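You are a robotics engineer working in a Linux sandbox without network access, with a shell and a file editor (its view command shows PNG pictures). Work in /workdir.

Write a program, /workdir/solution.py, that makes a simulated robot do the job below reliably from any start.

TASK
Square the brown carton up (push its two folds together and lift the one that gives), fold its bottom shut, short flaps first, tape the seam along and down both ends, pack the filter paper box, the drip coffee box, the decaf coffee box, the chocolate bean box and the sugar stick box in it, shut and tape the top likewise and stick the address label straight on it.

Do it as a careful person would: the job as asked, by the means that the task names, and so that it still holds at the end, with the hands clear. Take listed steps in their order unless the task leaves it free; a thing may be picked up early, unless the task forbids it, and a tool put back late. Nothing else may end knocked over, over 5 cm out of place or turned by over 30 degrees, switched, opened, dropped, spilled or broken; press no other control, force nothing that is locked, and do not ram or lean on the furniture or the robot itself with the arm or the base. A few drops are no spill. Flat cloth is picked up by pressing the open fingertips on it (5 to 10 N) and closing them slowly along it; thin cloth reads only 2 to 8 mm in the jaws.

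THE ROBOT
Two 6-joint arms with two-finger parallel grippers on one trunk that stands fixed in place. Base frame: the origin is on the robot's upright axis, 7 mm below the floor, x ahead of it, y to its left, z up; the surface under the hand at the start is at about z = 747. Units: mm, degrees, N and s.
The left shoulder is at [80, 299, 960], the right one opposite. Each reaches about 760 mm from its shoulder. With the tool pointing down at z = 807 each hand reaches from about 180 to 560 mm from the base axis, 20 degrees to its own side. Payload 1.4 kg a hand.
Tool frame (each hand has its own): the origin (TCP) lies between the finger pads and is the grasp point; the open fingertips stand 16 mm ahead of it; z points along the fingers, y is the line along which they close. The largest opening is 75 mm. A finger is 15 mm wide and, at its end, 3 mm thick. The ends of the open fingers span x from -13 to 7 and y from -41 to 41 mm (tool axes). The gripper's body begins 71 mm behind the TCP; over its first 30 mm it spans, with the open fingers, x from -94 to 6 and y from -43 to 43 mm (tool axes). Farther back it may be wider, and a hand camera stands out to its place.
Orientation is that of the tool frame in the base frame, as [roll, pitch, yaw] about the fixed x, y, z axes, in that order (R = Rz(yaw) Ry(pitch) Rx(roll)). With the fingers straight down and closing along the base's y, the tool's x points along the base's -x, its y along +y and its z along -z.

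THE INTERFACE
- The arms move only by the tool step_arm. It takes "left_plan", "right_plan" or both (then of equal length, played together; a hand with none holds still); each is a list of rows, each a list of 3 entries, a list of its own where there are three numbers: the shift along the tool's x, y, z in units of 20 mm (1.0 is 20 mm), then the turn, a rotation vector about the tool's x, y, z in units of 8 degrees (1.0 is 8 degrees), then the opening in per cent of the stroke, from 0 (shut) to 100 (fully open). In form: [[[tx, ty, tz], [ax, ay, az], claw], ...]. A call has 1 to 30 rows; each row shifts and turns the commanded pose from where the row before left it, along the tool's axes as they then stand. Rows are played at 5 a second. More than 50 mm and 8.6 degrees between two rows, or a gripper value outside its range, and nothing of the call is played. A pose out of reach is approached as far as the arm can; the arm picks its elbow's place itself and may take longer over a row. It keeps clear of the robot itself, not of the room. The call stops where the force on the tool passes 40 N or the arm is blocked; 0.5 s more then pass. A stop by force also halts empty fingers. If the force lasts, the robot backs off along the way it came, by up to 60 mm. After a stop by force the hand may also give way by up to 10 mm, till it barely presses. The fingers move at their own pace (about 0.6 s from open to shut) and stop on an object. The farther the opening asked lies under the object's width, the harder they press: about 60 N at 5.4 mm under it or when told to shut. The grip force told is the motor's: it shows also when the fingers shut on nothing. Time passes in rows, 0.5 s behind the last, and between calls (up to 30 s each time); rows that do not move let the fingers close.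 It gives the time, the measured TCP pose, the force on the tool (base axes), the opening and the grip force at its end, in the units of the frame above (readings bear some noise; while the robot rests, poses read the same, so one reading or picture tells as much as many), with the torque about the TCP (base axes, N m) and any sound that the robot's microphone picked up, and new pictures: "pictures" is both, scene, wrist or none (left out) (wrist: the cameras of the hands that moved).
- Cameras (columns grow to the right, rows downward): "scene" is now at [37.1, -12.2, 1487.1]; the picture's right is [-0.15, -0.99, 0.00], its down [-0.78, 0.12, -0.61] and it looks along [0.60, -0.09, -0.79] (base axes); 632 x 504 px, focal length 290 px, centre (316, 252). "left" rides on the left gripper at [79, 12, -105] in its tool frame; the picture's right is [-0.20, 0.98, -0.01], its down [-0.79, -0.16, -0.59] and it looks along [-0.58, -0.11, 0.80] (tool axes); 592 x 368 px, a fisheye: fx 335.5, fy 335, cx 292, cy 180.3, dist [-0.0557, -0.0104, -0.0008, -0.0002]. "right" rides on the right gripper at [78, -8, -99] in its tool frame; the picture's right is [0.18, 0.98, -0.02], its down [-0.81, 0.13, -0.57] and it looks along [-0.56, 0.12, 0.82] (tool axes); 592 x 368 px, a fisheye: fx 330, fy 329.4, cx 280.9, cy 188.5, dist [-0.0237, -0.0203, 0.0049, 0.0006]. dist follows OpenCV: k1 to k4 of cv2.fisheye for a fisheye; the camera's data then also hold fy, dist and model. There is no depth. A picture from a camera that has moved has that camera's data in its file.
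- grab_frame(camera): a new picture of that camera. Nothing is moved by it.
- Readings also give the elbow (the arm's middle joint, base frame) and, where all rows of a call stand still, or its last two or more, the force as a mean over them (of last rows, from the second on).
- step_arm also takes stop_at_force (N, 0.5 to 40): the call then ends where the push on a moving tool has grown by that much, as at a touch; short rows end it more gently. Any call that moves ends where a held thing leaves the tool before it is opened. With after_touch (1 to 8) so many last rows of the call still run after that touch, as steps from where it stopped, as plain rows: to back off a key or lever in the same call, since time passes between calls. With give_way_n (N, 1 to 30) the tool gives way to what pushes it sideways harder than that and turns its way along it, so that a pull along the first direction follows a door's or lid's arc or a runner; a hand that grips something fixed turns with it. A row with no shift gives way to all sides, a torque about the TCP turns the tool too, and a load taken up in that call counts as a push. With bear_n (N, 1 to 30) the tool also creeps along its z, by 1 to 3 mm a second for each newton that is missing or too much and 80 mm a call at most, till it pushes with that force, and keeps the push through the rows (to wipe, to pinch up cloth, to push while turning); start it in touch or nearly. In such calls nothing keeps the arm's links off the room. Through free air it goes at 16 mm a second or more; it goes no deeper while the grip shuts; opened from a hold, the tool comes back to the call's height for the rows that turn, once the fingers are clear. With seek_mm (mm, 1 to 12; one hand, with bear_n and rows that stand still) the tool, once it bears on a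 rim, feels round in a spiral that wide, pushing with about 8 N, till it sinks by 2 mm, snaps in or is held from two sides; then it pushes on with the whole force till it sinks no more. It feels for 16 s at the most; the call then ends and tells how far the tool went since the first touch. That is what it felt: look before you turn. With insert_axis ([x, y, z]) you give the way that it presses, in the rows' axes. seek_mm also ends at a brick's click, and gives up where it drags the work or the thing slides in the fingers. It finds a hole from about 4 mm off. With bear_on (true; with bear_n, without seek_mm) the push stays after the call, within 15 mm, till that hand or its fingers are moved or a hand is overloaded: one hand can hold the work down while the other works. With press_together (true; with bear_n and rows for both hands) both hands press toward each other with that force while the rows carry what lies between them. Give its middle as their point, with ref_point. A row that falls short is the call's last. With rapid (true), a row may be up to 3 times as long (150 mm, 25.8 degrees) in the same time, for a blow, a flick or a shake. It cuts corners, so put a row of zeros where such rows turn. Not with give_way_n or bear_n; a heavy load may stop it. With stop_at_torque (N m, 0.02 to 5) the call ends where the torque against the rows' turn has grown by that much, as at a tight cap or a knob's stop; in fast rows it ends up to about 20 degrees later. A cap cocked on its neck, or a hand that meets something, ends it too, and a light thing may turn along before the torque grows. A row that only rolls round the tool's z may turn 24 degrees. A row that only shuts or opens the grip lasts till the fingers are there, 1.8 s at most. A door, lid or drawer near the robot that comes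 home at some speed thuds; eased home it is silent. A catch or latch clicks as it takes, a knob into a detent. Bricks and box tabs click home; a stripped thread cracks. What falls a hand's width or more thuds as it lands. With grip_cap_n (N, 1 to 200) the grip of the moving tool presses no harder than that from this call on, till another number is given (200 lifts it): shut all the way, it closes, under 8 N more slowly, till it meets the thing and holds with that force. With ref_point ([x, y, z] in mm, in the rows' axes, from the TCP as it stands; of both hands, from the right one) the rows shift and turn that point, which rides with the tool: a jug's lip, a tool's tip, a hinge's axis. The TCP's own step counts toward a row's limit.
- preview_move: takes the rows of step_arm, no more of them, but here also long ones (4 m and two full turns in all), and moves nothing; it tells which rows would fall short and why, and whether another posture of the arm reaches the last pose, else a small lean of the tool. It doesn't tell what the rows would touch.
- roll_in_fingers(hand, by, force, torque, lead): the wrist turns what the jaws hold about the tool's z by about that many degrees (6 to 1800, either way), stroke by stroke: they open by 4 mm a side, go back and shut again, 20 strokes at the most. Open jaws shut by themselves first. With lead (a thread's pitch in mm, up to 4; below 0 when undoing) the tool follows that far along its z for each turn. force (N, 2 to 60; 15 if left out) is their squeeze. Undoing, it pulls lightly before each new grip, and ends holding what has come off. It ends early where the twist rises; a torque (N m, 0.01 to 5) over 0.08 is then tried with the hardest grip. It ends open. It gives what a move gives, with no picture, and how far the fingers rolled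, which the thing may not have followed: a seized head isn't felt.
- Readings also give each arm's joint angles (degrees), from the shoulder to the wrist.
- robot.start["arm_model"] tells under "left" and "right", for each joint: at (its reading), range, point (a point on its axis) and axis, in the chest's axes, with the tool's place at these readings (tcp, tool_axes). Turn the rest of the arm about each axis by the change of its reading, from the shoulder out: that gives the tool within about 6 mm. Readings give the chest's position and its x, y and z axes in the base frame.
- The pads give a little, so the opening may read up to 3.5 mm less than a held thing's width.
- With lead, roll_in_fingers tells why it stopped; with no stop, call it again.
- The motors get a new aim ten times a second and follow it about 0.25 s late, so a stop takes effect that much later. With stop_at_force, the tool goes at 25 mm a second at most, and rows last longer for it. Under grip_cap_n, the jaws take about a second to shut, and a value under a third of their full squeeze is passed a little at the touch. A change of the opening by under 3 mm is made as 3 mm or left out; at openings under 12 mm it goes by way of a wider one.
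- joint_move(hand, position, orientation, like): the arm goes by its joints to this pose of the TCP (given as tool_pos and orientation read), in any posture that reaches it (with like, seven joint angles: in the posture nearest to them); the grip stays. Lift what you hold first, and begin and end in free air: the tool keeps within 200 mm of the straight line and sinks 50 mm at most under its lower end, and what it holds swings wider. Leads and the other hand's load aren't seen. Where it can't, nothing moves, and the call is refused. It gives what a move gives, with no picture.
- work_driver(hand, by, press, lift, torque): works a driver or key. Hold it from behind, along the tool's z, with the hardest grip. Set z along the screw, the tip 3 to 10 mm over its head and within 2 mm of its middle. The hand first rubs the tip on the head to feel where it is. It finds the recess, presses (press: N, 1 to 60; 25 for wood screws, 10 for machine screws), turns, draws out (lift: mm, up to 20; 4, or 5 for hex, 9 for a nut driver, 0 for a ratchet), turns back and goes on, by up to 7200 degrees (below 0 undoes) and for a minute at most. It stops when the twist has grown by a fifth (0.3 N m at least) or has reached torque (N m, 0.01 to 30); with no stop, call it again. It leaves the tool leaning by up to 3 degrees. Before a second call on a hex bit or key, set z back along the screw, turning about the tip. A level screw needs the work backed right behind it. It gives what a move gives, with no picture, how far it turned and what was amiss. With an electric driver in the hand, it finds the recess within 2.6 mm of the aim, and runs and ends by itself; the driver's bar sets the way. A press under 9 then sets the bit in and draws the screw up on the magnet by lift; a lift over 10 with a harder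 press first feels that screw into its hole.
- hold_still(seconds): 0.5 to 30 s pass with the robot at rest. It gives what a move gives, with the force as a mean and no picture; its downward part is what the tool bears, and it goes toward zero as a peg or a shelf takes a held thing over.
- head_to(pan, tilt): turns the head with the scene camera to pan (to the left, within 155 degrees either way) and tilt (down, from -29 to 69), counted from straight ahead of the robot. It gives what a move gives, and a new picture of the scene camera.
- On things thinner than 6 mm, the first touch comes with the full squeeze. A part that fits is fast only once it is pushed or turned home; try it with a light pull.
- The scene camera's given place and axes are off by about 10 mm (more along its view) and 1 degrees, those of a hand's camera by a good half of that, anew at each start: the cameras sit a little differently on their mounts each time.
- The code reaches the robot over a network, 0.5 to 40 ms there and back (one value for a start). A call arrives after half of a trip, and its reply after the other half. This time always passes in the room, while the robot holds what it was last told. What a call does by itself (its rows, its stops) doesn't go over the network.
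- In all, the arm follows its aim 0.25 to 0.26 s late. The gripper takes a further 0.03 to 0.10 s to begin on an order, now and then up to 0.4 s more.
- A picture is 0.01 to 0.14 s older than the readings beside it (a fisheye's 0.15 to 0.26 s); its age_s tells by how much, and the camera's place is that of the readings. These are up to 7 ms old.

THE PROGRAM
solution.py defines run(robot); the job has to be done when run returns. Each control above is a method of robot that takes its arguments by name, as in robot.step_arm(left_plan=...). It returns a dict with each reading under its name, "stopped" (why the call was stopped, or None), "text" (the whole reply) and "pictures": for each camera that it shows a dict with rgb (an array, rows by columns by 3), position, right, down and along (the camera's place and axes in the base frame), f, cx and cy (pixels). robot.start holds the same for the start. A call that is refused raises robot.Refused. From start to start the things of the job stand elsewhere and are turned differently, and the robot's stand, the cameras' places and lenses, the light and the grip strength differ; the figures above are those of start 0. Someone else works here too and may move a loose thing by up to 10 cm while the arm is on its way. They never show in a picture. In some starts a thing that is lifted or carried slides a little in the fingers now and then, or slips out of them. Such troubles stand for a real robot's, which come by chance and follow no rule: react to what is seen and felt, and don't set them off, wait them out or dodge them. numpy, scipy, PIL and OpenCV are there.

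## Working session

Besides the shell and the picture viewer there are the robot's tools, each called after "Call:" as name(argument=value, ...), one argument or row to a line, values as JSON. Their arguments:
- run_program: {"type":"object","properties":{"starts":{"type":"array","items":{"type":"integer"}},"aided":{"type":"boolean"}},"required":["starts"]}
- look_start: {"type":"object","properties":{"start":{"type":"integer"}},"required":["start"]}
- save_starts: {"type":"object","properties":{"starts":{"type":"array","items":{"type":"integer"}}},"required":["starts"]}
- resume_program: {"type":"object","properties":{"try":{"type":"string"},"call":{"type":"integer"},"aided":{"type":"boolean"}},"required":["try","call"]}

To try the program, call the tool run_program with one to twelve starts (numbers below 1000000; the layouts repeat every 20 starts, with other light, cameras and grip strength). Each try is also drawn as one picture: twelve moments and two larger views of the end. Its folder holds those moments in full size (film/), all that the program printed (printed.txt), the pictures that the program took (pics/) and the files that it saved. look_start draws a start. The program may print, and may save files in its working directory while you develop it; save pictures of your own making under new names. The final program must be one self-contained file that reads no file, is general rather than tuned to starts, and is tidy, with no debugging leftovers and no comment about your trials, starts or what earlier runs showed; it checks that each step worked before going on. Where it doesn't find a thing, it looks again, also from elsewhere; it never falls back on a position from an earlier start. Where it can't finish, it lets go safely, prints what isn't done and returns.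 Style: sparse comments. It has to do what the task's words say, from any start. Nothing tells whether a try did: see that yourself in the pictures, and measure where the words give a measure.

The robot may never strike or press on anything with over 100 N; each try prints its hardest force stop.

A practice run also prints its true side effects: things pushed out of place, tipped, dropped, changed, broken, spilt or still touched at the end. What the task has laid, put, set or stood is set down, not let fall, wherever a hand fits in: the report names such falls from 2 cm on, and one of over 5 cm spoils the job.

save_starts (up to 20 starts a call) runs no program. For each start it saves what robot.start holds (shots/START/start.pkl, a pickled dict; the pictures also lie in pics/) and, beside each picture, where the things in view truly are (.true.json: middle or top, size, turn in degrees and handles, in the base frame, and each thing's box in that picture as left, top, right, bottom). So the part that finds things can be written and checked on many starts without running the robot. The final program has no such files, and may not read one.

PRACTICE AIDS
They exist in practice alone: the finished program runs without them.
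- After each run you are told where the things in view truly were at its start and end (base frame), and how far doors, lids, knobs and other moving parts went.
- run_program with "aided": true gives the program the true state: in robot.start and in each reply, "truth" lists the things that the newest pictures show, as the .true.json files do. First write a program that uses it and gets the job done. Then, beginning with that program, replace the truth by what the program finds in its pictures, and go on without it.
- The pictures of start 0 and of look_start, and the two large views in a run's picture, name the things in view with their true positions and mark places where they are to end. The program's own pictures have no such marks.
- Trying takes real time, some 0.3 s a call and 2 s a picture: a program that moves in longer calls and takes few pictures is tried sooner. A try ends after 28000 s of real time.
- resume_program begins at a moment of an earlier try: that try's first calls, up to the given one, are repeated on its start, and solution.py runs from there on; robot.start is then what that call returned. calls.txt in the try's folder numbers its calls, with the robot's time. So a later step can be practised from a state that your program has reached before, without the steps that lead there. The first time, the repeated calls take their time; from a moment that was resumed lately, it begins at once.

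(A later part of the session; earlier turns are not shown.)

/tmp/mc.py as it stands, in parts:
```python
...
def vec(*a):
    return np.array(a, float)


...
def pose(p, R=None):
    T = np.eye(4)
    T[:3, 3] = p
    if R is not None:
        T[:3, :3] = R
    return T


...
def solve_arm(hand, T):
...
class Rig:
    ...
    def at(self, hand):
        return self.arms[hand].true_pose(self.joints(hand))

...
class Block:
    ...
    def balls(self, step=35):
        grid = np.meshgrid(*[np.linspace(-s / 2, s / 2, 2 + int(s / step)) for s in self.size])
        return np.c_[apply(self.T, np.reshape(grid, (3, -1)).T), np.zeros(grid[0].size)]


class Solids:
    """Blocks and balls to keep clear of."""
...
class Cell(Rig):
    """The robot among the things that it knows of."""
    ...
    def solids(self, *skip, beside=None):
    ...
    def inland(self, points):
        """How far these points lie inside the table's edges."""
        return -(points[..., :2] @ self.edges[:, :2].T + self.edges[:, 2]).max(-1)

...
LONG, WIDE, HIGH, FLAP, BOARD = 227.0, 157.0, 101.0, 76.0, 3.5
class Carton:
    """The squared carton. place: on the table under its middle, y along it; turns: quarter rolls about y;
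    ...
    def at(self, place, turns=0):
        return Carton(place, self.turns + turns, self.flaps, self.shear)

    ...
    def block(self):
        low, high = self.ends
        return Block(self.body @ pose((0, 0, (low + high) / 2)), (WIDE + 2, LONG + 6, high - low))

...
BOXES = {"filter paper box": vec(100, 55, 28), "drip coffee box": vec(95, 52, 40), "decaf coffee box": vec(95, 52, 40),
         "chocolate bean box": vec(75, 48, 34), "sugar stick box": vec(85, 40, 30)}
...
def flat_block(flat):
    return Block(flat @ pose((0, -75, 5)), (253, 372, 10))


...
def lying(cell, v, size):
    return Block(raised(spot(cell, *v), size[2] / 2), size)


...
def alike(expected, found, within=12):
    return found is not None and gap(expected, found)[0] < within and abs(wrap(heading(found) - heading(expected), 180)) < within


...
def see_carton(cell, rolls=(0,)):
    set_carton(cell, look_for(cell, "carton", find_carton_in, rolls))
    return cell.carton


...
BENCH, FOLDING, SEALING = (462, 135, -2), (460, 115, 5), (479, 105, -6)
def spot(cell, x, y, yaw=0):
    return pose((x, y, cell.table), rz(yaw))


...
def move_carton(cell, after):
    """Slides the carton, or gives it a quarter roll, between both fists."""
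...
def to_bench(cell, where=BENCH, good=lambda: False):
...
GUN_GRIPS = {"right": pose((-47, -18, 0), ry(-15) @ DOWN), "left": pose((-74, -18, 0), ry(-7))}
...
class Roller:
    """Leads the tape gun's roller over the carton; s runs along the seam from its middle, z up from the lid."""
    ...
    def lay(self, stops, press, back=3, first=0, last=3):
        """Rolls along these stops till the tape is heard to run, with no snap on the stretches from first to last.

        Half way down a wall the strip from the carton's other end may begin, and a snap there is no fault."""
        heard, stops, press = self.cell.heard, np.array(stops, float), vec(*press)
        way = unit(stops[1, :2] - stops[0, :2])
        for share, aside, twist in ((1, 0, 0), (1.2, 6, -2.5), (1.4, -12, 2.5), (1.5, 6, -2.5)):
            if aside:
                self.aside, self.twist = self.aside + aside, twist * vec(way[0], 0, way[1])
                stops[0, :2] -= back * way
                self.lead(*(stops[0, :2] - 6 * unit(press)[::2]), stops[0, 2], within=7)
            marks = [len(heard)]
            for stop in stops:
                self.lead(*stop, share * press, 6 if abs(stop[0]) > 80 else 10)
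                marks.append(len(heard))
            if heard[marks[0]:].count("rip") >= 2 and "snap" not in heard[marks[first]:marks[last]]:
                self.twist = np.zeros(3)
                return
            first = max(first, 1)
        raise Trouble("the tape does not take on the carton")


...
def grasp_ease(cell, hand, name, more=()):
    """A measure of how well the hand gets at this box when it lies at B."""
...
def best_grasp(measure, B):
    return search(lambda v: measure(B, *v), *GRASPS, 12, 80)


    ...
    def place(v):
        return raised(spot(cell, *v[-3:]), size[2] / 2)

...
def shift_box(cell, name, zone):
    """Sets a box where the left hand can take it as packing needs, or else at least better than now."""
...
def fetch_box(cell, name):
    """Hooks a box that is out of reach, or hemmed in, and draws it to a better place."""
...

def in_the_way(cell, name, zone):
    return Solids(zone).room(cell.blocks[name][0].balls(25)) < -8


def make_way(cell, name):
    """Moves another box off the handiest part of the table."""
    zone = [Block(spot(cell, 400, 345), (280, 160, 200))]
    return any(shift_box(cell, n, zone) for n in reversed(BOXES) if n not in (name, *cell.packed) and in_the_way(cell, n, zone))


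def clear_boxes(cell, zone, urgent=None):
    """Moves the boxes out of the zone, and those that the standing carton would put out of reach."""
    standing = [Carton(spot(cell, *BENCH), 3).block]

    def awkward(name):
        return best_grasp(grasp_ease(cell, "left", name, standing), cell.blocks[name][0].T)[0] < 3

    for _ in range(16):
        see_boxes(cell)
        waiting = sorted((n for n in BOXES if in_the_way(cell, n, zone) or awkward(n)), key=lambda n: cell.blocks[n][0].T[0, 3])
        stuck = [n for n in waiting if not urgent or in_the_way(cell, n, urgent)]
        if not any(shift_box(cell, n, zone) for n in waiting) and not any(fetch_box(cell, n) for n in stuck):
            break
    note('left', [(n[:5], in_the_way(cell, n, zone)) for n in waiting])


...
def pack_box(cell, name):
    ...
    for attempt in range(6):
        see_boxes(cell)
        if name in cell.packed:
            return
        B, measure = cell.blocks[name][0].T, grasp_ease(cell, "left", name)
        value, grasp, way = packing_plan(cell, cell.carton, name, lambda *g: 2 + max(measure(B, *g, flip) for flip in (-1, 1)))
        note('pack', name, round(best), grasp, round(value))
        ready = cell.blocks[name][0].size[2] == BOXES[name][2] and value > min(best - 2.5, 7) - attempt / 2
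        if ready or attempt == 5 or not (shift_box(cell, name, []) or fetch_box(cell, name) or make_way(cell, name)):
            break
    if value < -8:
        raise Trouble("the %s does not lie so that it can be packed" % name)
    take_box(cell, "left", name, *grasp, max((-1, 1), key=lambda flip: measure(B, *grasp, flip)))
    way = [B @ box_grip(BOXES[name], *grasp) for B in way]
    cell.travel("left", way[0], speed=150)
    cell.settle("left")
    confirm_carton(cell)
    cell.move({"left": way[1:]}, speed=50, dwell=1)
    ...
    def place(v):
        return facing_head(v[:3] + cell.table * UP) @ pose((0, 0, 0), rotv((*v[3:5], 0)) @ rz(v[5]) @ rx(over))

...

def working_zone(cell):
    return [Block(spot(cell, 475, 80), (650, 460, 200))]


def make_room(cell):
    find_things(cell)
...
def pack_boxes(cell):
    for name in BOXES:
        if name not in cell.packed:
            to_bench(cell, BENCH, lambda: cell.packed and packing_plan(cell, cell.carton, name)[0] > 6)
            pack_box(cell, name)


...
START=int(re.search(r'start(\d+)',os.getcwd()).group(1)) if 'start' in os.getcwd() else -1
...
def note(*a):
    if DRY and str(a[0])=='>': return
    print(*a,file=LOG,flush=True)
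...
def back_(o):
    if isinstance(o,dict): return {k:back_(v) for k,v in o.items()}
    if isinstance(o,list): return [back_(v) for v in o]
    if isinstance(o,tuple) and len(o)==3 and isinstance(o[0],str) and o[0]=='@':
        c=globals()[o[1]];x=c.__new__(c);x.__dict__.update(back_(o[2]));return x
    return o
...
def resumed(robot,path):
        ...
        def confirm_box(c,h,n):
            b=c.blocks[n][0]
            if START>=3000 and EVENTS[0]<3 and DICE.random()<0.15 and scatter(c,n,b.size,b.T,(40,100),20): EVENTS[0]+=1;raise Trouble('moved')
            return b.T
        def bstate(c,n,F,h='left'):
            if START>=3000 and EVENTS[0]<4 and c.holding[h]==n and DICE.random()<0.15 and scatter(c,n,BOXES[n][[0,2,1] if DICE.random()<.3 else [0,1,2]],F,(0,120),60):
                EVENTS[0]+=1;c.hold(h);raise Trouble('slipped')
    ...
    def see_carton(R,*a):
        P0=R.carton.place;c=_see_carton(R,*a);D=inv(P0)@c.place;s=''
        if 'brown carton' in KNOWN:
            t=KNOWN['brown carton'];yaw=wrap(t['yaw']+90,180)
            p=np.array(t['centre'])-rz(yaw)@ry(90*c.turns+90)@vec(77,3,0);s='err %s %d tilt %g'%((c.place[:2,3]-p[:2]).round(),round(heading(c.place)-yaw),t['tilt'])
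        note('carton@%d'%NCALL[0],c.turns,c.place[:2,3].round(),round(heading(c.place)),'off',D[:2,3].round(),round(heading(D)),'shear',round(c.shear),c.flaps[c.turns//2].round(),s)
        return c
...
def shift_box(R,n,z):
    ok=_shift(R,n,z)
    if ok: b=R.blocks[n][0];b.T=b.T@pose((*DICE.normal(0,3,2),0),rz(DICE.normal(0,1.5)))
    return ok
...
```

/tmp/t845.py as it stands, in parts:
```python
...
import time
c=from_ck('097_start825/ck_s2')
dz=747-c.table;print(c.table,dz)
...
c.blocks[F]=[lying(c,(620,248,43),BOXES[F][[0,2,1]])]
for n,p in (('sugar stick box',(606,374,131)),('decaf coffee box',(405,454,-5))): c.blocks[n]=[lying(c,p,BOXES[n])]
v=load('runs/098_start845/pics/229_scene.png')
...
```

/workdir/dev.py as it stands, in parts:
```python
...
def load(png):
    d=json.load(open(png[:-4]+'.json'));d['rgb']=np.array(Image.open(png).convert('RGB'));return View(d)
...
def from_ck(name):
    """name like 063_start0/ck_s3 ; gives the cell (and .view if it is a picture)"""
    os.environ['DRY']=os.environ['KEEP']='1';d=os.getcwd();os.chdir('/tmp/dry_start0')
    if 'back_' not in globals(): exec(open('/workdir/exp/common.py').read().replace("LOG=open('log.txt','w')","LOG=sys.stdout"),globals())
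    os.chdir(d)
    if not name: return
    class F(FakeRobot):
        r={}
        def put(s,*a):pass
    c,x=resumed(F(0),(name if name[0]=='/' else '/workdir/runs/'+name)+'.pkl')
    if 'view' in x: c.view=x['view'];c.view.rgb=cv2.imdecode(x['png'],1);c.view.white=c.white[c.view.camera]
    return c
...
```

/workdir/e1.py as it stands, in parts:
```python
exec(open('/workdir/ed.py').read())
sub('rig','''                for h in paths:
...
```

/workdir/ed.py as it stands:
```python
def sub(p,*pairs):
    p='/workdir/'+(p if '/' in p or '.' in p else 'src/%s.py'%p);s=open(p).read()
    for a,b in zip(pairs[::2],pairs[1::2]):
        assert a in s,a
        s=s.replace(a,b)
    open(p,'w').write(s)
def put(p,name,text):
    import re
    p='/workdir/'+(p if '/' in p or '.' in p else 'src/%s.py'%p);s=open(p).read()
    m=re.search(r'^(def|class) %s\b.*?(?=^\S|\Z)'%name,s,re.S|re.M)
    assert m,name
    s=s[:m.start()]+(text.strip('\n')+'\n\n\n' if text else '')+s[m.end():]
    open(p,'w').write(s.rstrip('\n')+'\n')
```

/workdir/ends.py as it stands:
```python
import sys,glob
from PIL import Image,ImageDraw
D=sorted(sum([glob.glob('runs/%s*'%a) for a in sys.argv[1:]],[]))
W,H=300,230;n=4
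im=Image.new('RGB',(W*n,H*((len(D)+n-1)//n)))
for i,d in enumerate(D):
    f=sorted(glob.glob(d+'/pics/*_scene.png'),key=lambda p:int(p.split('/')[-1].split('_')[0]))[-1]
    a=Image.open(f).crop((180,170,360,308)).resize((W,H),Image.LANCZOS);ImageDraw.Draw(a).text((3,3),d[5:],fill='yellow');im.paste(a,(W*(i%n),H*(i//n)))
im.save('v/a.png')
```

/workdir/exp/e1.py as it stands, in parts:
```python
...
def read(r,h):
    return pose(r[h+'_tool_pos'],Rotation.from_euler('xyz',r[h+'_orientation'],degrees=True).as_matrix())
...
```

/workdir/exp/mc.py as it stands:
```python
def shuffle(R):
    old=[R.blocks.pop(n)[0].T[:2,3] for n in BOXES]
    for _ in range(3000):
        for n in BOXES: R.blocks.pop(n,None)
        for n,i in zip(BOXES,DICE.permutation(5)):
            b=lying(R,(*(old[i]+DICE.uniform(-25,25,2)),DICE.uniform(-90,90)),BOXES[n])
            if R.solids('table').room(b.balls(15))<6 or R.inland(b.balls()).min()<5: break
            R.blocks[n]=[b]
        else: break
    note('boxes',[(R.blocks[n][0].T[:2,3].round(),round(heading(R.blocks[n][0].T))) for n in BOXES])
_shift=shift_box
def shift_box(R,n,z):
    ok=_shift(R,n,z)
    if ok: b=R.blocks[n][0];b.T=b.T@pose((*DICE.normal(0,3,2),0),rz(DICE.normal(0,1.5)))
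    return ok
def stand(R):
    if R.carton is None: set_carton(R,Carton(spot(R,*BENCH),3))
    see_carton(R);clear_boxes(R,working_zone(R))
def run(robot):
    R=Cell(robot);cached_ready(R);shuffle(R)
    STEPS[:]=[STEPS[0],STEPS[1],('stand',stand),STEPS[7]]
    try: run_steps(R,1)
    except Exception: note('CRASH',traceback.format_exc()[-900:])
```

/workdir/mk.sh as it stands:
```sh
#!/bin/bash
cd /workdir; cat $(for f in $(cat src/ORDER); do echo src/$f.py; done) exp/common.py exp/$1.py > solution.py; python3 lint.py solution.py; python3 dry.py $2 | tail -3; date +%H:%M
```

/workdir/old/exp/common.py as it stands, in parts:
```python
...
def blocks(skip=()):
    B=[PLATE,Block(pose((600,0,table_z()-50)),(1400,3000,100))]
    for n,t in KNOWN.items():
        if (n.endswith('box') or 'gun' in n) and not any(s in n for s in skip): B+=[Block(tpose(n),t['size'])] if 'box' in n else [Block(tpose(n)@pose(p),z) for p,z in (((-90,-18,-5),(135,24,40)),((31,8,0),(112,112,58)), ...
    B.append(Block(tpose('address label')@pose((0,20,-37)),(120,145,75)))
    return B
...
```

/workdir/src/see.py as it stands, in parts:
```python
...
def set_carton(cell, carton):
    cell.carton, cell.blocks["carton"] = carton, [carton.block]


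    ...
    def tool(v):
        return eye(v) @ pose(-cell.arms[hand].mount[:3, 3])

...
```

Call:
run_program(
  starts=[845],
  aided=true,
)

```text
start 845: the program ran to its end; ended at 359 s after 178 calls; force stops 0; side effects: none; picture: runs/099_start845/film.png
truly, at the start (base frame, mm): brown carton middle [448.0, -3.0, 749.0], turned -103.0 degrees; filter paper box middle [717.0, 216.0, 761.0], turned 69.0 degrees; brown carton inside top [405.0, 7.0, 826.0], turned -103.0 degrees; drip coffee box middle [381.0, 185.0, 767.0], turned -86.0 degrees; decaf coffee box middle [511.0, 231.0, 767.0], turned 34.0 degrees; chocolate bean box middle [672.0, 30.0, 764.0], turned 59.0 degrees; sugar stick box middle [629.0, -82.0, 762.0], turned 164.0 degrees; address label middle [453.0, -534.0, 822.0], turned -120.0 degrees; label feeder middle [481.0, -551.0, 785.0], turned -120.0 degrees; red tape gun middle [486.0, -361.0, 776.0], turned -12.0 degrees; brown carton right bottom flap middle [325.0, -165.0, 751.0], turned to -0.0 degrees (shut 90.0, open 0.0); brown carton right wall middle [407.0, -184.0, 751.0], turned to 2.0 degrees (shut 90.0, open 0.0); slate coaster middle [509.0, 678.0, 751.0], turned -33.0 degrees; brown carton back bottom flap middle [329.0, -130.0, 758.0], turned to 0.0 degrees (shut 90.0, open 0.0); brown carton back wall middle [415.0, -149.0, 758.0], turned to 178.0 degrees (shut 90.0, open 0.0); roast sample tin middle [328.0, -820.0, 778.0], turned -97.0 degrees
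truly, at the end (base frame, mm): brown carton middle [406.0, 100.0, 749.0], turned -81.0 degrees; filter paper box middle [380.0, 350.0, 761.0], turned -1.0 degrees; brown carton inside top [362.0, 93.0, 826.0], turned -81.0 degrees; drip coffee box middle [492.0, 346.0, 767.0], turned -10.0 degrees; decaf coffee box middle [485.0, 440.0, 767.0], turned -1.0 degrees; chocolate bean box middle [363.0, 438.0, 764.0], turned 84.0 degrees; sugar stick box middle [614.0, 397.0, 762.0], turned -107.0 degrees; address label middle [453.0, -534.0, 822.0], turned -120.0 degrees; label feeder middle [481.0, -551.0, 785.0], turned -120.0 degrees; red tape gun middle [486.0, -361.0, 776.0], turned -12.0 degrees; roast sample tin middle [328.0, -820.0, 778.0], turned -97.0 degrees; slate coaster middle [509.0, 678.0, 751.0], turned -33.0 degrees; brown carton left bottom flap middle [317.0, 122.0, 755.0], turned to 0.0 degrees (shut 90.0, open 0.0)
truly, parts that move: brown carton right bottom flap turns from 90 (shut) to 0 (open) degrees: -0 at the start, -0 to -0 on the way, -0 at the end; brown carton right wall turns from 90 (shut) to 0 (open) degrees: 2 at the start, 2 to 2 on the way, 2 at the end; brown carton back bottom flap turns from 90 (shut) to 0 (open) degrees: 0 at the start, 0 to 0 on the way, 0 at the end; brown carton back wall turns from 90 (shut) to 0 (open) degrees: 178 at the start, 178 to 178 on the way, 178 at the end; brown carton left bottom flap turns from 90 (shut) to 0 (open) degrees: 0 at the start, 0 to 0 on the way, 0 at the end; brown carton front bottom flap turns from 90 (shut) to 0 (open) degrees: 0 at the start, 0 to 0 on the way, 0 at the end; brown carton left wall turns from 90 (shut) to 0 (open) degrees: 2 at the start, 2 to 2 on the way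, 2 at the end; brown carton left top flap turns from 90 (shut) to 0 (open) degrees: 0 at the start, 0 to 0 on the way, 0 at the end
```

```bash
cd /workdir && sed -i "s#097_start825/ck_s2#099_start845/ck_s2#" /tmp/t845.py && sed -i "s#('decaf coffee box',(405,454,-5))#('decaf coffee box',(415,450,-45))#" /tmp/t845.py && cat >> /tmp/t845.py <<'EOF'
for y in range(600,200,-50): print(y,[int(c.inland(vec(x,y))) for x in range(200,750,50)])
EOF
python3 /tmp/t845.py; cat mc.sh; cat dry.py | head -60; ls exp
```

```text
747.6897823434371 -0.6897823434370594
filter paper box [378. 355. 761.] -1
drip coffee box [488. 350. 767.] -8
decaf coffee box [483. 448. 767.] 1
chocolate bean box [361. 443. 764.] 85
sugar stick box [610. 402. 762.] 72
[501.7 358.7] [371.3 366.9]
grasp now (np.float64(51.63939837302493), array([ -2.6,  33.1,  -0.5, -10.8]))
0 [39.  -8.3] -100.0 (array([  3.5,  44.1,  -0.6, -11.4]), array([ 541.4,  444.5, -108.1]))
1 (0, 12) -9.2 (array([-11.6,  29.2,  -0.7,  -8. ]), array([532.7, 451.6, -29.2]))
2 (-15, 40) -9.2 (array([-11.6,  29.2,  -0.7,  -8. ]), array([532.7, 451.6, -29.2]))
grasp now (np.float64(51.63939837302493), array([ -2.6,  33.1,  -0.5, -10.8]))
0 [39.  -8.3] -1.2 (array([-0.6, 47.6, -0.1, -9.4]), array([410.7, 285. ,  14.4]))
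1 (0, 12) -4.5 (array([11.9, 29. , -1. , -7.8]), array([421.7, 294.8,  32. ]))
2 (-15, 40) 12 (array([-10.7,  15.3,  -0.9,  -9.5]), array([633.3, 248.1, -55. ]))
grasp now (np.float64(-23.900548791049527), array([26. , 29.2, -0.1,  0.5]))
0 [39.  -8.3] -23.9 None
1 (0, 12) -23.9 None
2 (-15, 40) -23.9 None
600 [-137, -103, -85, -82, -88, -93, -99, -105, -110, -116, -122]
550 [-123, -75, -38, -32, -38, -44, -49, -55, -61, -66, -72]
500 [-113, -63, -14, 16, 11, 5, 0, -5, -11, -17, -23]
450 [-107, -58, -8, 41, 60, 55, 49, 43, 38, 32, 26]
400 [-102, -52, -2, 46, 96, 104, 99, 93, 87, 82, 76]
350 [-96, -46, 2, 52, 102, 151, 148, 143, 137, 131, 125]
300 [-90, -41, 8, 58, 107, 157, 198, 192, 187, 181, 175]
250 [-85, -35, 14, 63, 113, 163, 212, 242, 236, 231, 225]
#!/bin/bash
cd /workdir; cat $(for f in $(cat src/ORDER); do echo src/$f.py; done) exp/common.py exp/mc.py > /tmp/mc.py
echo $@ | tr ' ' '\n' | OMP_NUM_THREADS=1 OPENBLAS_NUM_THREADS=1 SOL=/tmp/mc.py xargs -P2 -I{} sh -c 'python3 dry.py {} > /tmp/dryout{}.txt 2>&1'
import sys,os,pickle,json,runpy,traceback,numpy as np
from scipy.spatial.transform import Rotation as Ro
n=int(sys.argv[1]) if len(sys.argv)>1 else 0
os.makedirs(f'/tmp/dry_start{n}',exist_ok=True);os.chdir(f'/tmp/dry_start{n}');os.environ['DRY']='1'
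class Dry:
    class Refused(Exception): pass
    def __init__(s):
        s.start=pickle.load(open(f'/workdir/shots/{n%20}/start.pkl','rb'));s.start['stopped']=None
        s.r=dict(s.start,text='');s.dry=True
    def put(s,h,p,R): s.r[h+'_tool_pos']=p;s.r[h+'_orientation']=R.as_euler('xyz',degrees=True)
    def step_arm(s,**kw):
        for h in ('left','right'):
            if h+'_plan' in kw:
                p=np.array(s.r[h+'_tool_pos'],float);R=Ro.from_euler('xyz',s.r[h+'_orientation'],degrees=True)
                for t,a,w in kw[h+'_plan']:
                    p=p+R.apply(np.array(t)*20);R=R*Ro.from_rotvec(np.array(a)*8,degrees=True)
                s.put(h,p,R);s.r[h+'_opening']=w*0.75;k=len(kw[h+'_plan'])
        s.r['time_s']+=0.5+k/5
        return dict(s.r)
    def __getattr__(s,name): return lambda **kw: dict(s.r)
try: runpy.run_path(os.environ.get('SOL','/workdir/solution.py'))['run'](Dry());print('dry ok')
except Exception: print(''.join(traceback.format_exc().splitlines(True)[-9:])[-1200:])
os.system('grep -v -e "t=" -e "^(" log.txt | tail -12 | cut -c1-200; tail -1 log.txt | cut -c1-60')
common.py
drop.py
e1.py
e10.py
e11.py
e12.py
e13.py
e14.py
e15.py
e16.py
e17.py
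e18.py
e19.py
e2.py
e20.py
e21.py
e22.py
e23.py
e24.py
e25.py
e26.py
e27.py
e28.py
e29.py
e3.py
e30.py
e31.py
e32.py
e33.py
e34.py
e35.py
e36.py
e37.py
e38.py
e39.py
e4.py
e40.py
e41.py
e42.py
e43.py
e5.py
e6.py
e7.py
e8.py
e9.py
first.py
full.py
gdry.py
mc.py
r.py
rig_old.py
wall.py
x1.py
```

```bash
cd /workdir && awk 'NR>=398 && NR<=475 {printf "%s:%.1f:%s ", $1,$2-p,substr($4,1,1)} {p=$2}' runs/098_start845/calls.txt; echo; echo; awk 'NR>=564 && NR<=622 {printf "%s:%.1f:%s ", $1,$2-p,substr($4,1,1)} {p=$2}' runs/098_start845/calls.txt; echo;echo; awk 'NR>=668 && NR<=730 {printf "%s:%.1f:%s ", $1,$2-p,substr($4,1,1)} {p=$2}' runs/098_start845/calls.txt; sed -n '/^def ease/,/^def route/p' src/plan.py | head -60; cat > /tmp/t2.py <<'EOF'
exec(open('/workdir/dev.py').read())
c=from_ck('099_start845/ck_s2')
for turns in (1,3):
  for dx,dy,yaw,g in ((0,0,0,0),(10,-10,0,0),(10,-10,4,0),(10,-10,4,-10)):
    set_carton(c,Carton(spot(c,SEALING[0]+dx,SEALING[1]+dy,SEALING[2]+yaw),turns,[[90,90],[90*(turns>1)]*2]))
    r=Roller(c,pose((g,0,0))@GUN_GRIPS['left']);end=LONG/2+12
    print(turns,dx,dy,yaw,g,*['%s %.0f'%(r.tool(end+s,z,l)[:3,3].round(),solve_arm('left',r.tool(end+s,z,l))[1]) for s,z,l in ((5,14,60),(10,16,60),(3,-52,60),(30,-40,45),(60,-35,10),(110,0,10))],sep=' | ')
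EOF
python3 /tmp/t2.py
```

```text
398:1.3:s 399:3.4:s 400:4.7:s 401:0.8:j 402:1.3:s 403:2.2:s 404:2.3:s 405:1.5:s 406:1.8:s 407:1.7:s 408:1.1:s 409:5.2:s 410:5.7:s 411:5.4:s 412:2.5:s 413:1.5:s 414:1.0:s 415:1.7:s 416:0.9:s 417:1.2:s 418:0.9:s 419:1.3:s 420:1.0:s 421:0.9:s 422:1.3:s 423:2.0:s 424:0.9:s 425:0.9:s 426:1.0:s 427:1.1:s 428:1.3:s 429:1.8:s 430:6.6:s 431:0.7:j 432:2.2:s 433:4.3:s 434:0.8:s 435:0.7:s 436:3.8:s 437:0.0:g 438:0.0:g 439:2.7:s 440:1.7:s 441:0.9:s 442:0.7:s 443:0.7:s 444:2.2:s 445:1.1:s 446:1.3:s 447:1.8:s 448:0.0:g 449:0.1:g 450:6.6:s 451:5.0:s 452:0.7:j 453:5.0:s 454:0.8:j 455:0.7:j 456:2.2:s 457:2.3:s 458:0.7:j 459:0.0:g 460:0.9:g 461:11.3:s 462:3.9:s 463:0.0:g 464:2.0:s 465:1.0:s 466:0.7:s 467:0.7:s 468:2.2:s 469:2.5:s 470:4.6:s 471:4.4:s 472:0.7:s 473:0.7:s 474:0.9:s 475:3.7:s 

564:1.5:s 565:1.7:s 566:1.8:s 567:1.1:s 568:4.9:s 569:5.7:s 570:5.6:s 571:2.5:s 572:1.6:s 573:0.9:s 574:1.7:s 575:1.0:s 576:0.9:s 577:1.0:s 578:0.9:s 579:0.9:s 580:1.5:s 581:1.8:s 582:4.1:s 583:3.7:s 584:0.8:j 585:2.1:s 586:4.0:s 587:0.7:s 588:0.8:s 589:0.7:s 590:3.7:s 591:0.1:g 592:0.0:g 593:3.0:s 594:1.7:s 595:0.7:s 596:0.8:s 597:0.7:s 598:2.1:s 599:1.2:s 600:1.5:s 601:1.8:s 602:0.0:g 603:0.0:g 604:6.2:s 605:4.7:s 606:0.7:j 607:5.1:s 608:1.9:s 609:0.8:s 610:0.8:s 611:0.8:s 612:1.8:s 613:0.9:s 614:2.1:s 615:1.6:s 616:2.4:s 617:0.8:j 618:0.0:g 619:0.6:g 620:2.8:s 621:0.0:g 622:2.0:s 

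668:1.5:s 669:1.8:s 670:1.7:s 671:0.9:s 672:1.0:s 673:1.1:s 674:4.9:s 675:5.5:s 676:5.1:s 677:2.6:s 678:1.5:s 679:0.9:s 680:1.8:s 681:0.9:s 682:1.2:s 683:0.9:s 684:1.3:s 685:1.4:s 686:0.9:s 687:1.1:s 688:1.8:s 689:5.8:s 690:0.7:j 691:6.0:s 692:2.1:s 693:3.7:s 694:1.0:s 695:0.7:s 696:1.0:s 697:3.8:s 698:0.0:g 699:0.1:g 700:2.3:s 701:1.8:s 702:0.7:s 703:2.3:s 704:1.3:s 705:1.3:s 706:1.7:s 707:0.1:g 708:0.0:g 709:6.5:s 710:4.8:s 711:0.7:j 712:5.4:s 713:1.9:s 714:0.7:s 715:1.7:s 716:1.1:s 717:2.2:s 718:1.5:s 719:2.4:s 720:0.7:j 721:0.0:g 722:0.8:g 723:0.0:g 724:7.1:s 725:4.3:s 726:0.1:g 727:1.4:s 728:0.7:s 729:0.7:s 730:2.0:s def ease(hand, T, tool_balls, solids):
    """How far (mm) a pose is from the joints' limits, from the solids and from the arm's own root."""
    q, margin = solve_arm(hand, T)
    if margin < 0:
        return margin - 100
    balls = arm_balls(hand, q, tool_balls, whole=True)
    return min(3 * margin, solids.room(balls[:-3]), Solids([], balls[-6:]).room(balls[:len(tool_balls)]))


def search(score, low, high, enough=np.inf, samples=300, seeds=()):
    """The best score within the bounds, and where: random samples, then hill climbing from the best."""
    dice = np.random.default_rng(0)
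    low, high = np.array(low, float), np.array(high, float)
    starts = [np.array(s, float) for s in seeds] + list(dice.uniform(low, high, (samples, len(low))))
    found = []
    for best, v in sorted(((score(v), v) for v in starts), key=lambda o: -o[0])[:4]:
        for step in 0.15 * np.geomspace(1, 0.05, 40 * len(low)):
            if best >= enough:
                return best, v
            u = np.clip(v + dice.normal(0, step * (high - low)) * (dice.random(len(low)) < 0.6), low, high)
            value = score(u)
            if value > best:
                best, v = value, u
        found.append((best, v))
    return max(found, key=lambda o: o[0])


def best_of(options, score, enough):
    """The first option that scores enough, else the best one."""
    tried = []
    for option in options:
        tried.append((score(option), option))
        if tried[-1][0] >= enough:
            break
    return max(tried, key=lambda o: o[0])[1]


def within_reach(hand, poses):
    """The first pose, moved toward the second as far as the arm needs."""
    return best_of([blend(*poses, s) for s in np.linspace(0, 1, 5)], lambda T: solve_arm(hand, T)[1], -1)


def route(hand, a, b, tool_balls, solids, margin=25):
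1 | 0 | 0 | 0 | 0 | [ 451. -195. 1072.] 24 | [ 450. -200. 1074.] 22 | [ 451. -193. 1006.] 31 | [ 454. -180. 1058.] 33 | [ 466.  -89. 1106.] 39 | [ 460. -138. 1141.] 35
1 | 10 | -10 | 0 | 0 | [ 461. -205. 1072.] 18 | [ 460. -210. 1074.] 16 | [ 461. -203. 1006.] 25 | [ 464. -190. 1058.] 27 | [ 476.  -99. 1106.] 39 | [ 470. -148. 1141.] 34
1 | 10 | -10 | 4 | 0 | [ 482. -206. 1072.] 8 | [ 482. -211. 1074.] 6 | [ 482. -204. 1006.] 15 | [ 484. -191. 1058.] 17 | [ 489.  -99. 1106.] 36 | [ 487. -149. 1141.] 25
1 | 10 | -10 | 4 | -10 | [ 482. -215. 1077.] 4 | [ 482. -220. 1079.] 1 | [ 482. -213. 1011.] 10 | [ 484. -198. 1065.] 13 | [ 489. -101. 1116.] 36 | [ 487. -151. 1151.] 23
3 | 0 | 0 | 0 | 0 | [ 451. -195.  998.] 31 | [ 450. -200. 1000.] 29 | [ 451. -193.  932.] 33 | [ 454. -180.  984.] 35 | [ 466.  -89. 1032.] 28 | [ 460. -138. 1067.] 35
3 | 10 | -10 | 0 | 0 | [ 461. -205.  998.] 24 | [ 460. -210. 1000.] 22 | [ 461. -203.  932.] 26 | [ 464. -190.  984.] 33 | [ 476.  -99. 1032.] 29 | [ 470. -148. 1067.] 36
3 | 10 | -10 | 4 | 0 | [ 482. -206.  998.] 14 | [ 482. -211. 1000.] 12 | [ 482. -204.  932.] 16 | [ 484. -191.  984.] 22 | [ 489.  -99. 1032.] 31 | [ 487. -149. 1067.] 33
3 | 10 | -10 | 4 | -10 | [ 482. -215. 1003.] 10 | [ 482. -220. 1005.] 8 | [ 482. -213.  937.] 12 | [ 484. -198.  991.] 19 | [ 489. -101. 1042.] 33 | [ 487. -151. 1077.] 33
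```

```bash
cd /workdir && python3 - <<'EOF'
exec(open('/workdir/ed.py').read())
sub('main','''

def working_zone(cell):
    return [Block(spot(cell, 475, 80), (650, 460, 200))]
''','')
sub('boxes','''def in_the_way(cell, name, zone):''','''def working_zone(cell):
    return [Block(spot(cell, 475, 80), (650, 460, 200))]


def in_the_way(cell, name, zone):''',
'''def make_way(cell, name):''','''def make_way(cell, name, zone):''',
'''    zone = [Block(spot(cell, 400, 345), (280, 160, 200))]
    return any(shift_box(cell, n, zone) for n in reversed(BOXES) if n not in (name, *cell.packed) and in_the_way(cell, n, zone))
''','''    handy = [Block(spot(cell, 400, 345), (280, 160, 200))]
    others = [n for n in reversed(BOXES) if n not in (name, *cell.packed) and in_the_way(cell, n, handy)]
    return any(shift_box(cell, n, zone + handy) for n in others)
''',
'''        waiting = sorted((n for n in BOXES if in_the_way(cell, n, zone) or awkward(n)), key=lambda n: cell.blocks[n][0].T[0, 3])
''','''        waiting = [n for n in BOXES if n not in cell.packed and (in_the_way(cell, n, zone) or awkward(n))]
        waiting.sort(key=lambda n: cell.blocks[n][0].T[0, 3])
''',
'''        if not any(shift_box(cell, n, zone) for n in waiting) and not any(fetch_box(cell, n) for n in stuck):
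            break
    note('left', [(n[:5], in_the_way(cell, n, zone)) for n in waiting])
''','''        if not any(shift_box(cell, n, zone) for n in waiting) and not any(fetch_box(cell, n) or make_way(cell, n, zone) for n in stuck):
            break
    note('left', [(n[:5], in_the_way(cell, n, zone)) for n in waiting])


def get_past_carton(cell, name):
    """Slides the carton off a box that it hems in, for as long as it takes to move that box."""
    box, others = cell.blocks[name][0], cell.solids("carton", "table")

    def room(carton):
        return Solids([carton.block]).room(box.balls(25))

    cartons = [cell.carton.at(spot(cell, *BENCH) @ pose((0, y, 0))) for y in (-160, -120, -80, 50)]
    aside = max([c for c in cartons if others.room(c.block.balls(40)) > 10], key=room, default=cell.carton)
    if room(cell.carton) > min(90, room(aside) - 15) or best_grasp(grasp_ease(cell, "left", name), box.T)[0] > 3:
        return False
    note('aside', aside.place[:2, 3].round())
    move_carton(cell, aside)
    clear_boxes(cell, [Block(spot(cell, *BENCH), (WIDE + 70, LONG + 70, 200))])
    to_bench(cell)
    return not alike(box.T, cell.blocks[name][0].T)
''',
'''        if ready or attempt == 5 or not (shift_box(cell, name, []) or fetch_box(cell, name) or make_way(cell, name)):
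''','''        if ready or attempt == 5:
            break
        if not (shift_box(cell, name, []) or fetch_box(cell, name) or get_past_carton(cell, name) or make_way(cell, name, [])):
''')
sub('tape','''                stops[0, :2] -= back * way
''','''                if min(solve_arm("left", self.tool(*stop))[1] for stop in stops) < 2:
                    continue
                stops[0, :2] -= back * way
''')
EOF
head -5 src/main.py; cat exp/mc.py; sed -n '/^class Block/,/^def ease/p' src/plan.py; sed -n 86,95p exp/common.py
```

```text
def make_room(cell):
    find_things(cell)
    goal = squaring_spot(cell)
def shuffle(R):
    old=[R.blocks.pop(n)[0].T[:2,3] for n in BOXES]
    for _ in range(3000):
        for n in BOXES: R.blocks.pop(n,None)
        for n,i in zip(BOXES,DICE.permutation(5)):
            b=lying(R,(*(old[i]+DICE.uniform(-25,25,2)),DICE.uniform(-90,90)),BOXES[n])
            if R.solids('table').room(b.balls(15))<6 or R.inland(b.balls()).min()<5: break
            R.blocks[n]=[b]
        else: break
    note('boxes',[(R.blocks[n][0].T[:2,3].round(),round(heading(R.blocks[n][0].T))) for n in BOXES])
_shift=shift_box
def shift_box(R,n,z):
    ok=_shift(R,n,z)
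    if ok: b=R.blocks[n][0];b.T=b.T@pose((*DICE.normal(0,3,2),0),rz(DICE.normal(0,1.5)))
    return ok
def stand(R):
    if R.carton is None: set_carton(R,Carton(spot(R,*BENCH),3))
    see_carton(R);clear_boxes(R,working_zone(R))
def run(robot):
    R=Cell(robot);cached_ready(R);shuffle(R)
    STEPS[:]=[STEPS[0],STEPS[1],('stand',stand),STEPS[7]]
    try: run_steps(R,1)
    except Exception: note('CRASH',traceback.format_exc()[-900:])
class Block:
    def __init__(self, T, size):
        self.T, self.size = T, np.asarray(size, float)

    def corners(self):
        return apply(self.T, (np.indices((2, 2, 2)).reshape(3, 8).T - 0.5) * self.size)

    def balls(self, step=35):
        grid = np.meshgrid(*[np.linspace(-s / 2, s / 2, 2 + int(s / step)) for s in self.size])
        return np.c_[apply(self.T, np.reshape(grid, (3, -1)).T), np.zeros(grid[0].size)]


class Solids:
    """Blocks and balls to keep clear of."""

    def __init__(self, blocks, balls=NOTHING):
        self.blocks, self.balls = list(blocks), balls
        self.axes = np.hstack([np.zeros((3, 0))] + [b.T[:3, :3] for b in blocks])
        self.middle = np.ravel([b.T[:3, 3] @ b.T[:3, :3] for b in blocks])
        self.half = np.ravel([b.size / 2 for b in blocks])

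    def gaps(self, balls):
        near = np.full(len(balls), 1e3)
        if self.blocks:
            d = (np.abs(balls[:, :3] @ self.axes - self.middle) - self.half).reshape(len(balls), -1, 3)
            near = (np.sqrt((np.maximum(d, 0) ** 2).sum(2)) + np.minimum(d.max(2), 0)).min(1)
        if len(self.balls):
            near = np.minimum(near, (cdist(balls[:, :3], self.balls[:, :3]) - self.balls[:, 3]).min(1))
        return near - balls[:, 3]

    def room(self, balls):
        return self.gaps(balls).min()


FINGER = np.array([[5, -14, 2], [-2, -14, 2], [5, -5, 2.5], [-9, -5, 2.5], [4, 5, 3], [-19, 5, 3], [3, 20, 4],
                   [-14, 20, 4], [-32, 20, 4], [0, 38, 7], [-25, 38, 7], [-50, 40, 7], [-6, 58, 13], [-30, 58, 13],
                   [-58, 58, 13], [-85, 61, 12]], float)
PALM = np.array([[x, y, -79, 11] for x in (-4, -44, -84) for y in (-33, 0, 33)]
                + [[-44, 0, -z, 31] for z in (105, 135, 166)]
                + [[-83, 0, -100, 14], [15, 0, -122, 9], [50, 0, -122, 9], [87, 0, -114, 24]], float)
EYE, PLATE = vec(40, 0, 1485), Block(pose((-60, 0, 880)), (420, 820, 24))
TRUNK = [Block(PLATE.T, PLATE.size + (38, 28, 36)), Block(pose((-20, 0, 1200)), (80, 80, 700)), Block(pose((-60, 0, 700)), (446, 820, 360))]


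def moved(T, balls):
    return np.column_stack([apply(T, balls[:, :3]), balls[:, 3]])


def hand_balls(width):
    """Balls that fill a hand, from the fingertips back."""
    x, h, r = np.repeat(FINGER, 2, axis=0).T
    return np.vstack([np.c_[x, np.resize([1, -1], len(x)) * (width / 2 + r), -h, r], PALM])


def arm_balls(hand, q, tool_balls, whole=False):
    shoulder, elbow, wrist, knuckle, T = chain(hand, q)
    plane = rz(-side(hand) * q[0])
    motor = knuckle + 0.15 * (wrist - knuckle) - np.outer((52, 76), plane @ ry(q[1] + q[2] + q[3])[:, 0])
    fore = wrist + np.outer((0, 0.2, 0.4, 0.6, 0.8), elbow - 60 * plane @ ry(q[1] + q[2])[:, 0] - wrist)
    upper = elbow + np.outer((0, 0.25, 0.5, 0.72, 0.94, 1.15), shoulder - elbow)
    links = np.column_stack([np.vstack([motor, fore, upper]), (34, 34, 38, 35, 35, 44, 48, 50, 44, 44, 46, 46, 46)])
    return np.vstack([moved(T, tool_balls), links if whole else links[:-3]])


def ease(hand, T, tool_balls, solids):
    d=pickle.load(open('/workdir/cal/%d.pkl'%(START%20),'rb'));R.head=d['head']
    for h in HANDS: ZERO[h],R.arms[h].mount,FOOTING[h]=d[h];R.arms[h].sent=FOOTING[h]@R.arms[h].sent
    for h in HANDS: R.go(h, chain(h, vec(*PARK))[-1], STROKE, joints=True, speed=200)
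    R.__dict__.update(back_(pickle.load(open('/workdir/cal/%d_seen.pkl'%(START%20),'rb'))))
    if DRY and START>=2000:
        dz=DICE.uniform(727,756)-R.table;R.table+=dz;note('table',round(R.table))
        for k in ('flat','gun_home','label'): setattr(R,k,raised(getattr(R,k),dz))
        for k,g in R.blocks.items():
            for b in g*(k!='trunk'): b.T=raised(b.T,dz)
if DRY:
```

```bash
cd /workdir && cat > /tmp/t3.py <<'EOF'
exec(open('/workdir/dev.py').read())
from_ck('')
for s in range(20):
    d=back_(pickle.load(open('/workdir/cal/%d_seen.pkl'%s,'rb')));c=Cell.__new__(Cell);c.__dict__.update(d)
    ys=np.arange(300,900,5);xs=np.arange(400,100,-5)
    print(s,'left',ys[np.argmax([c.inland(vec(450,y))<0 for y in ys])],'near',xs[np.argmax([c.inland(vec(x,350))<0 for x in xs])],end=' | ')
EOF
python3 /tmp/t3.py; python3 - <<'EOF'
import re
p='/workdir/exp/common.py';s=open(p).read()
s=s.replace("EVENTS[0]<3 and DICE.random()<0.15","EVENTS[0]<3+2*(START>=6000) and DICE.random()<0.15+.1*(START>=6000)").replace("EVENTS[0]<4 and c.holding[h]==n and DICE.random()<0.15","EVENTS[0]<4+3*(START>=6000) and c.holding[h]==n and DICE.random()<0.15+.15*(START>=6000)")
open(p,'w').write(s)
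p='/workdir/exp/mc.py';s=open(p).read()
s=s.replace("if R.solids('table').room(b.balls(15))<6","if np.linalg.norm(b.T[:2,3]-(80,299))>690 and b.T[1,3]>0 or R.solids('table').room(b.balls(15))<6")
s=s.replace("    see_carton(R);clear_boxes","    EVENTS[0]=min(EVENTS[0],3);see_carton(R);clear_boxes")
open(p,'w').write(s)
EOF
cat > exp/x845.py <<'EOF'
def run(robot):
    R,_=resumed(robot,'/workdir/runs/099_start845/ck_s2.pkl');F='filter paper box'
    for late in (0,1):
        R.packed=[];R.carton=None;R.blocks['carton']=[flat_block(R.flat)]
        R.blocks[F]=[lying(R,(620,248,43),BOXES[F][[0,2,1]])]
        for n,p in zip(list(BOXES)[1:],((501,358,-90),(415,450,-45),(371,367,-20),(606,374,131))): R.blocks[n]=[lying(R,p,BOXES[n])]
        if not late: clear_boxes(R,working_zone(R))
        set_carton(R,Carton(spot(R,*BENCH),3));pack_boxes(R);note('OK',late)
EOF
./mk.sh x845 845 | tail -1; grep -v "^carton@\|fist\|close" /tmp/dry_start845/log.txt | cut -c1-120
```

```text
0 left 560 near 250 | 1 left 620 near 185 | 2 left 570 near 250 | 3 left 645 near 260 | 4 left 695 near 230 | 5 left 510 near 295 | 6 left 555 near 180 | 7 left 720 near 310 | 8 left 630 near 290 | 9 left 620 near 185 | 10 left 525 near 185 | 11 left 550 near 270 | 12 left 540 near 195 | 13 left 665 near 185 | 14 left 635 near 320 | 15 left 615 near 280 | 16 left 590 near 305 | 17 left 650 near 195 | 18 left 610 near 185 | 19 left 570 near 220 | 01:10
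fetch filter paper box -11 -9 [   0.    44.5  -23.5   19.4 -110.9] [587. 220.] 37
shift chocolate bean box left 1 7 [-21.  19.  -0.  11.] [527. 453.  -7.]
shift filter paper box left 0 4 [-13.  39.  -0. -10.] [363. 351.  -4.]
left []
pack filter paper box 6 [39.  -8.3] 6
pack drip coffee box 9 [10.  37.5] 8
pack decaf coffee box 8 [12.5 39.3] 8
pack chocolate bean box 9 [-23.9  -6.2] -15
shift chocolate bean box left 0 12 [-24.  44.  -0.  -6.] [361. 440. -97.]
pack chocolate bean box 9 [  9.8 -16.6] 9
pack sugar stick box 11 [11.3 40.3] 11
OK 0
pack filter paper box 6 [-3.3 25.4] -40
fetch filter paper box -11 -11 [  3.9  10.7  13.   13.6 121.9] [614. 254.] 48
aside [456. -25.]
shift filter paper box left 2 12 [ -4.  37.  -1. -12.] [657. 250. -18.]
left []
pack filter paper box 6 [39.  35.8] -60
fetch filter paper box -20 -17 [  0.8  33.9   7.2  29.1 119.2] [625. 259.] -13
pack filter paper box 6 [39.  27.8] -53
fetch filter paper box -12 -12 [  1.9   5.  -36.3   5.  115.1] [624. 255.] -11
shift chocolate bean box left 1 7 [-21.  19.  -0.  11.] [527. 453.  -7.]
pack filter paper box 6 [39.  27.8] -53
shift filter paper box left 0 11 [-6. 21. -0. -1.] [364. 325.  65.]
pack filter paper box 6 [39.  -8.3] 6
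pack drip coffee box 9 [10.  37.5] 8
pack decaf coffee box 8 [12.5 39.3] 8
pack chocolate bean box 9 [-23.9  -6.2] -15
shift chocolate bean box left 0 12 [-24.  44.  -0.  -6.] [361. 440. -97.]
pack chocolate bean box 9 [  9.8 -16.6] 9
pack sugar stick box 11 [11.3 40.3] 11
OK 1
```

```bash
cd /workdir && (nohup nice ./mc.sh $(for k in 0 1 2 3 4 5; do for l in 5 11 16 0 2 14 10 25; do echo $((6000+k*40+l)); done; done) > /dev/null 2>&1 &) ; python3 ends.py 098
```

```text
(no output)
```

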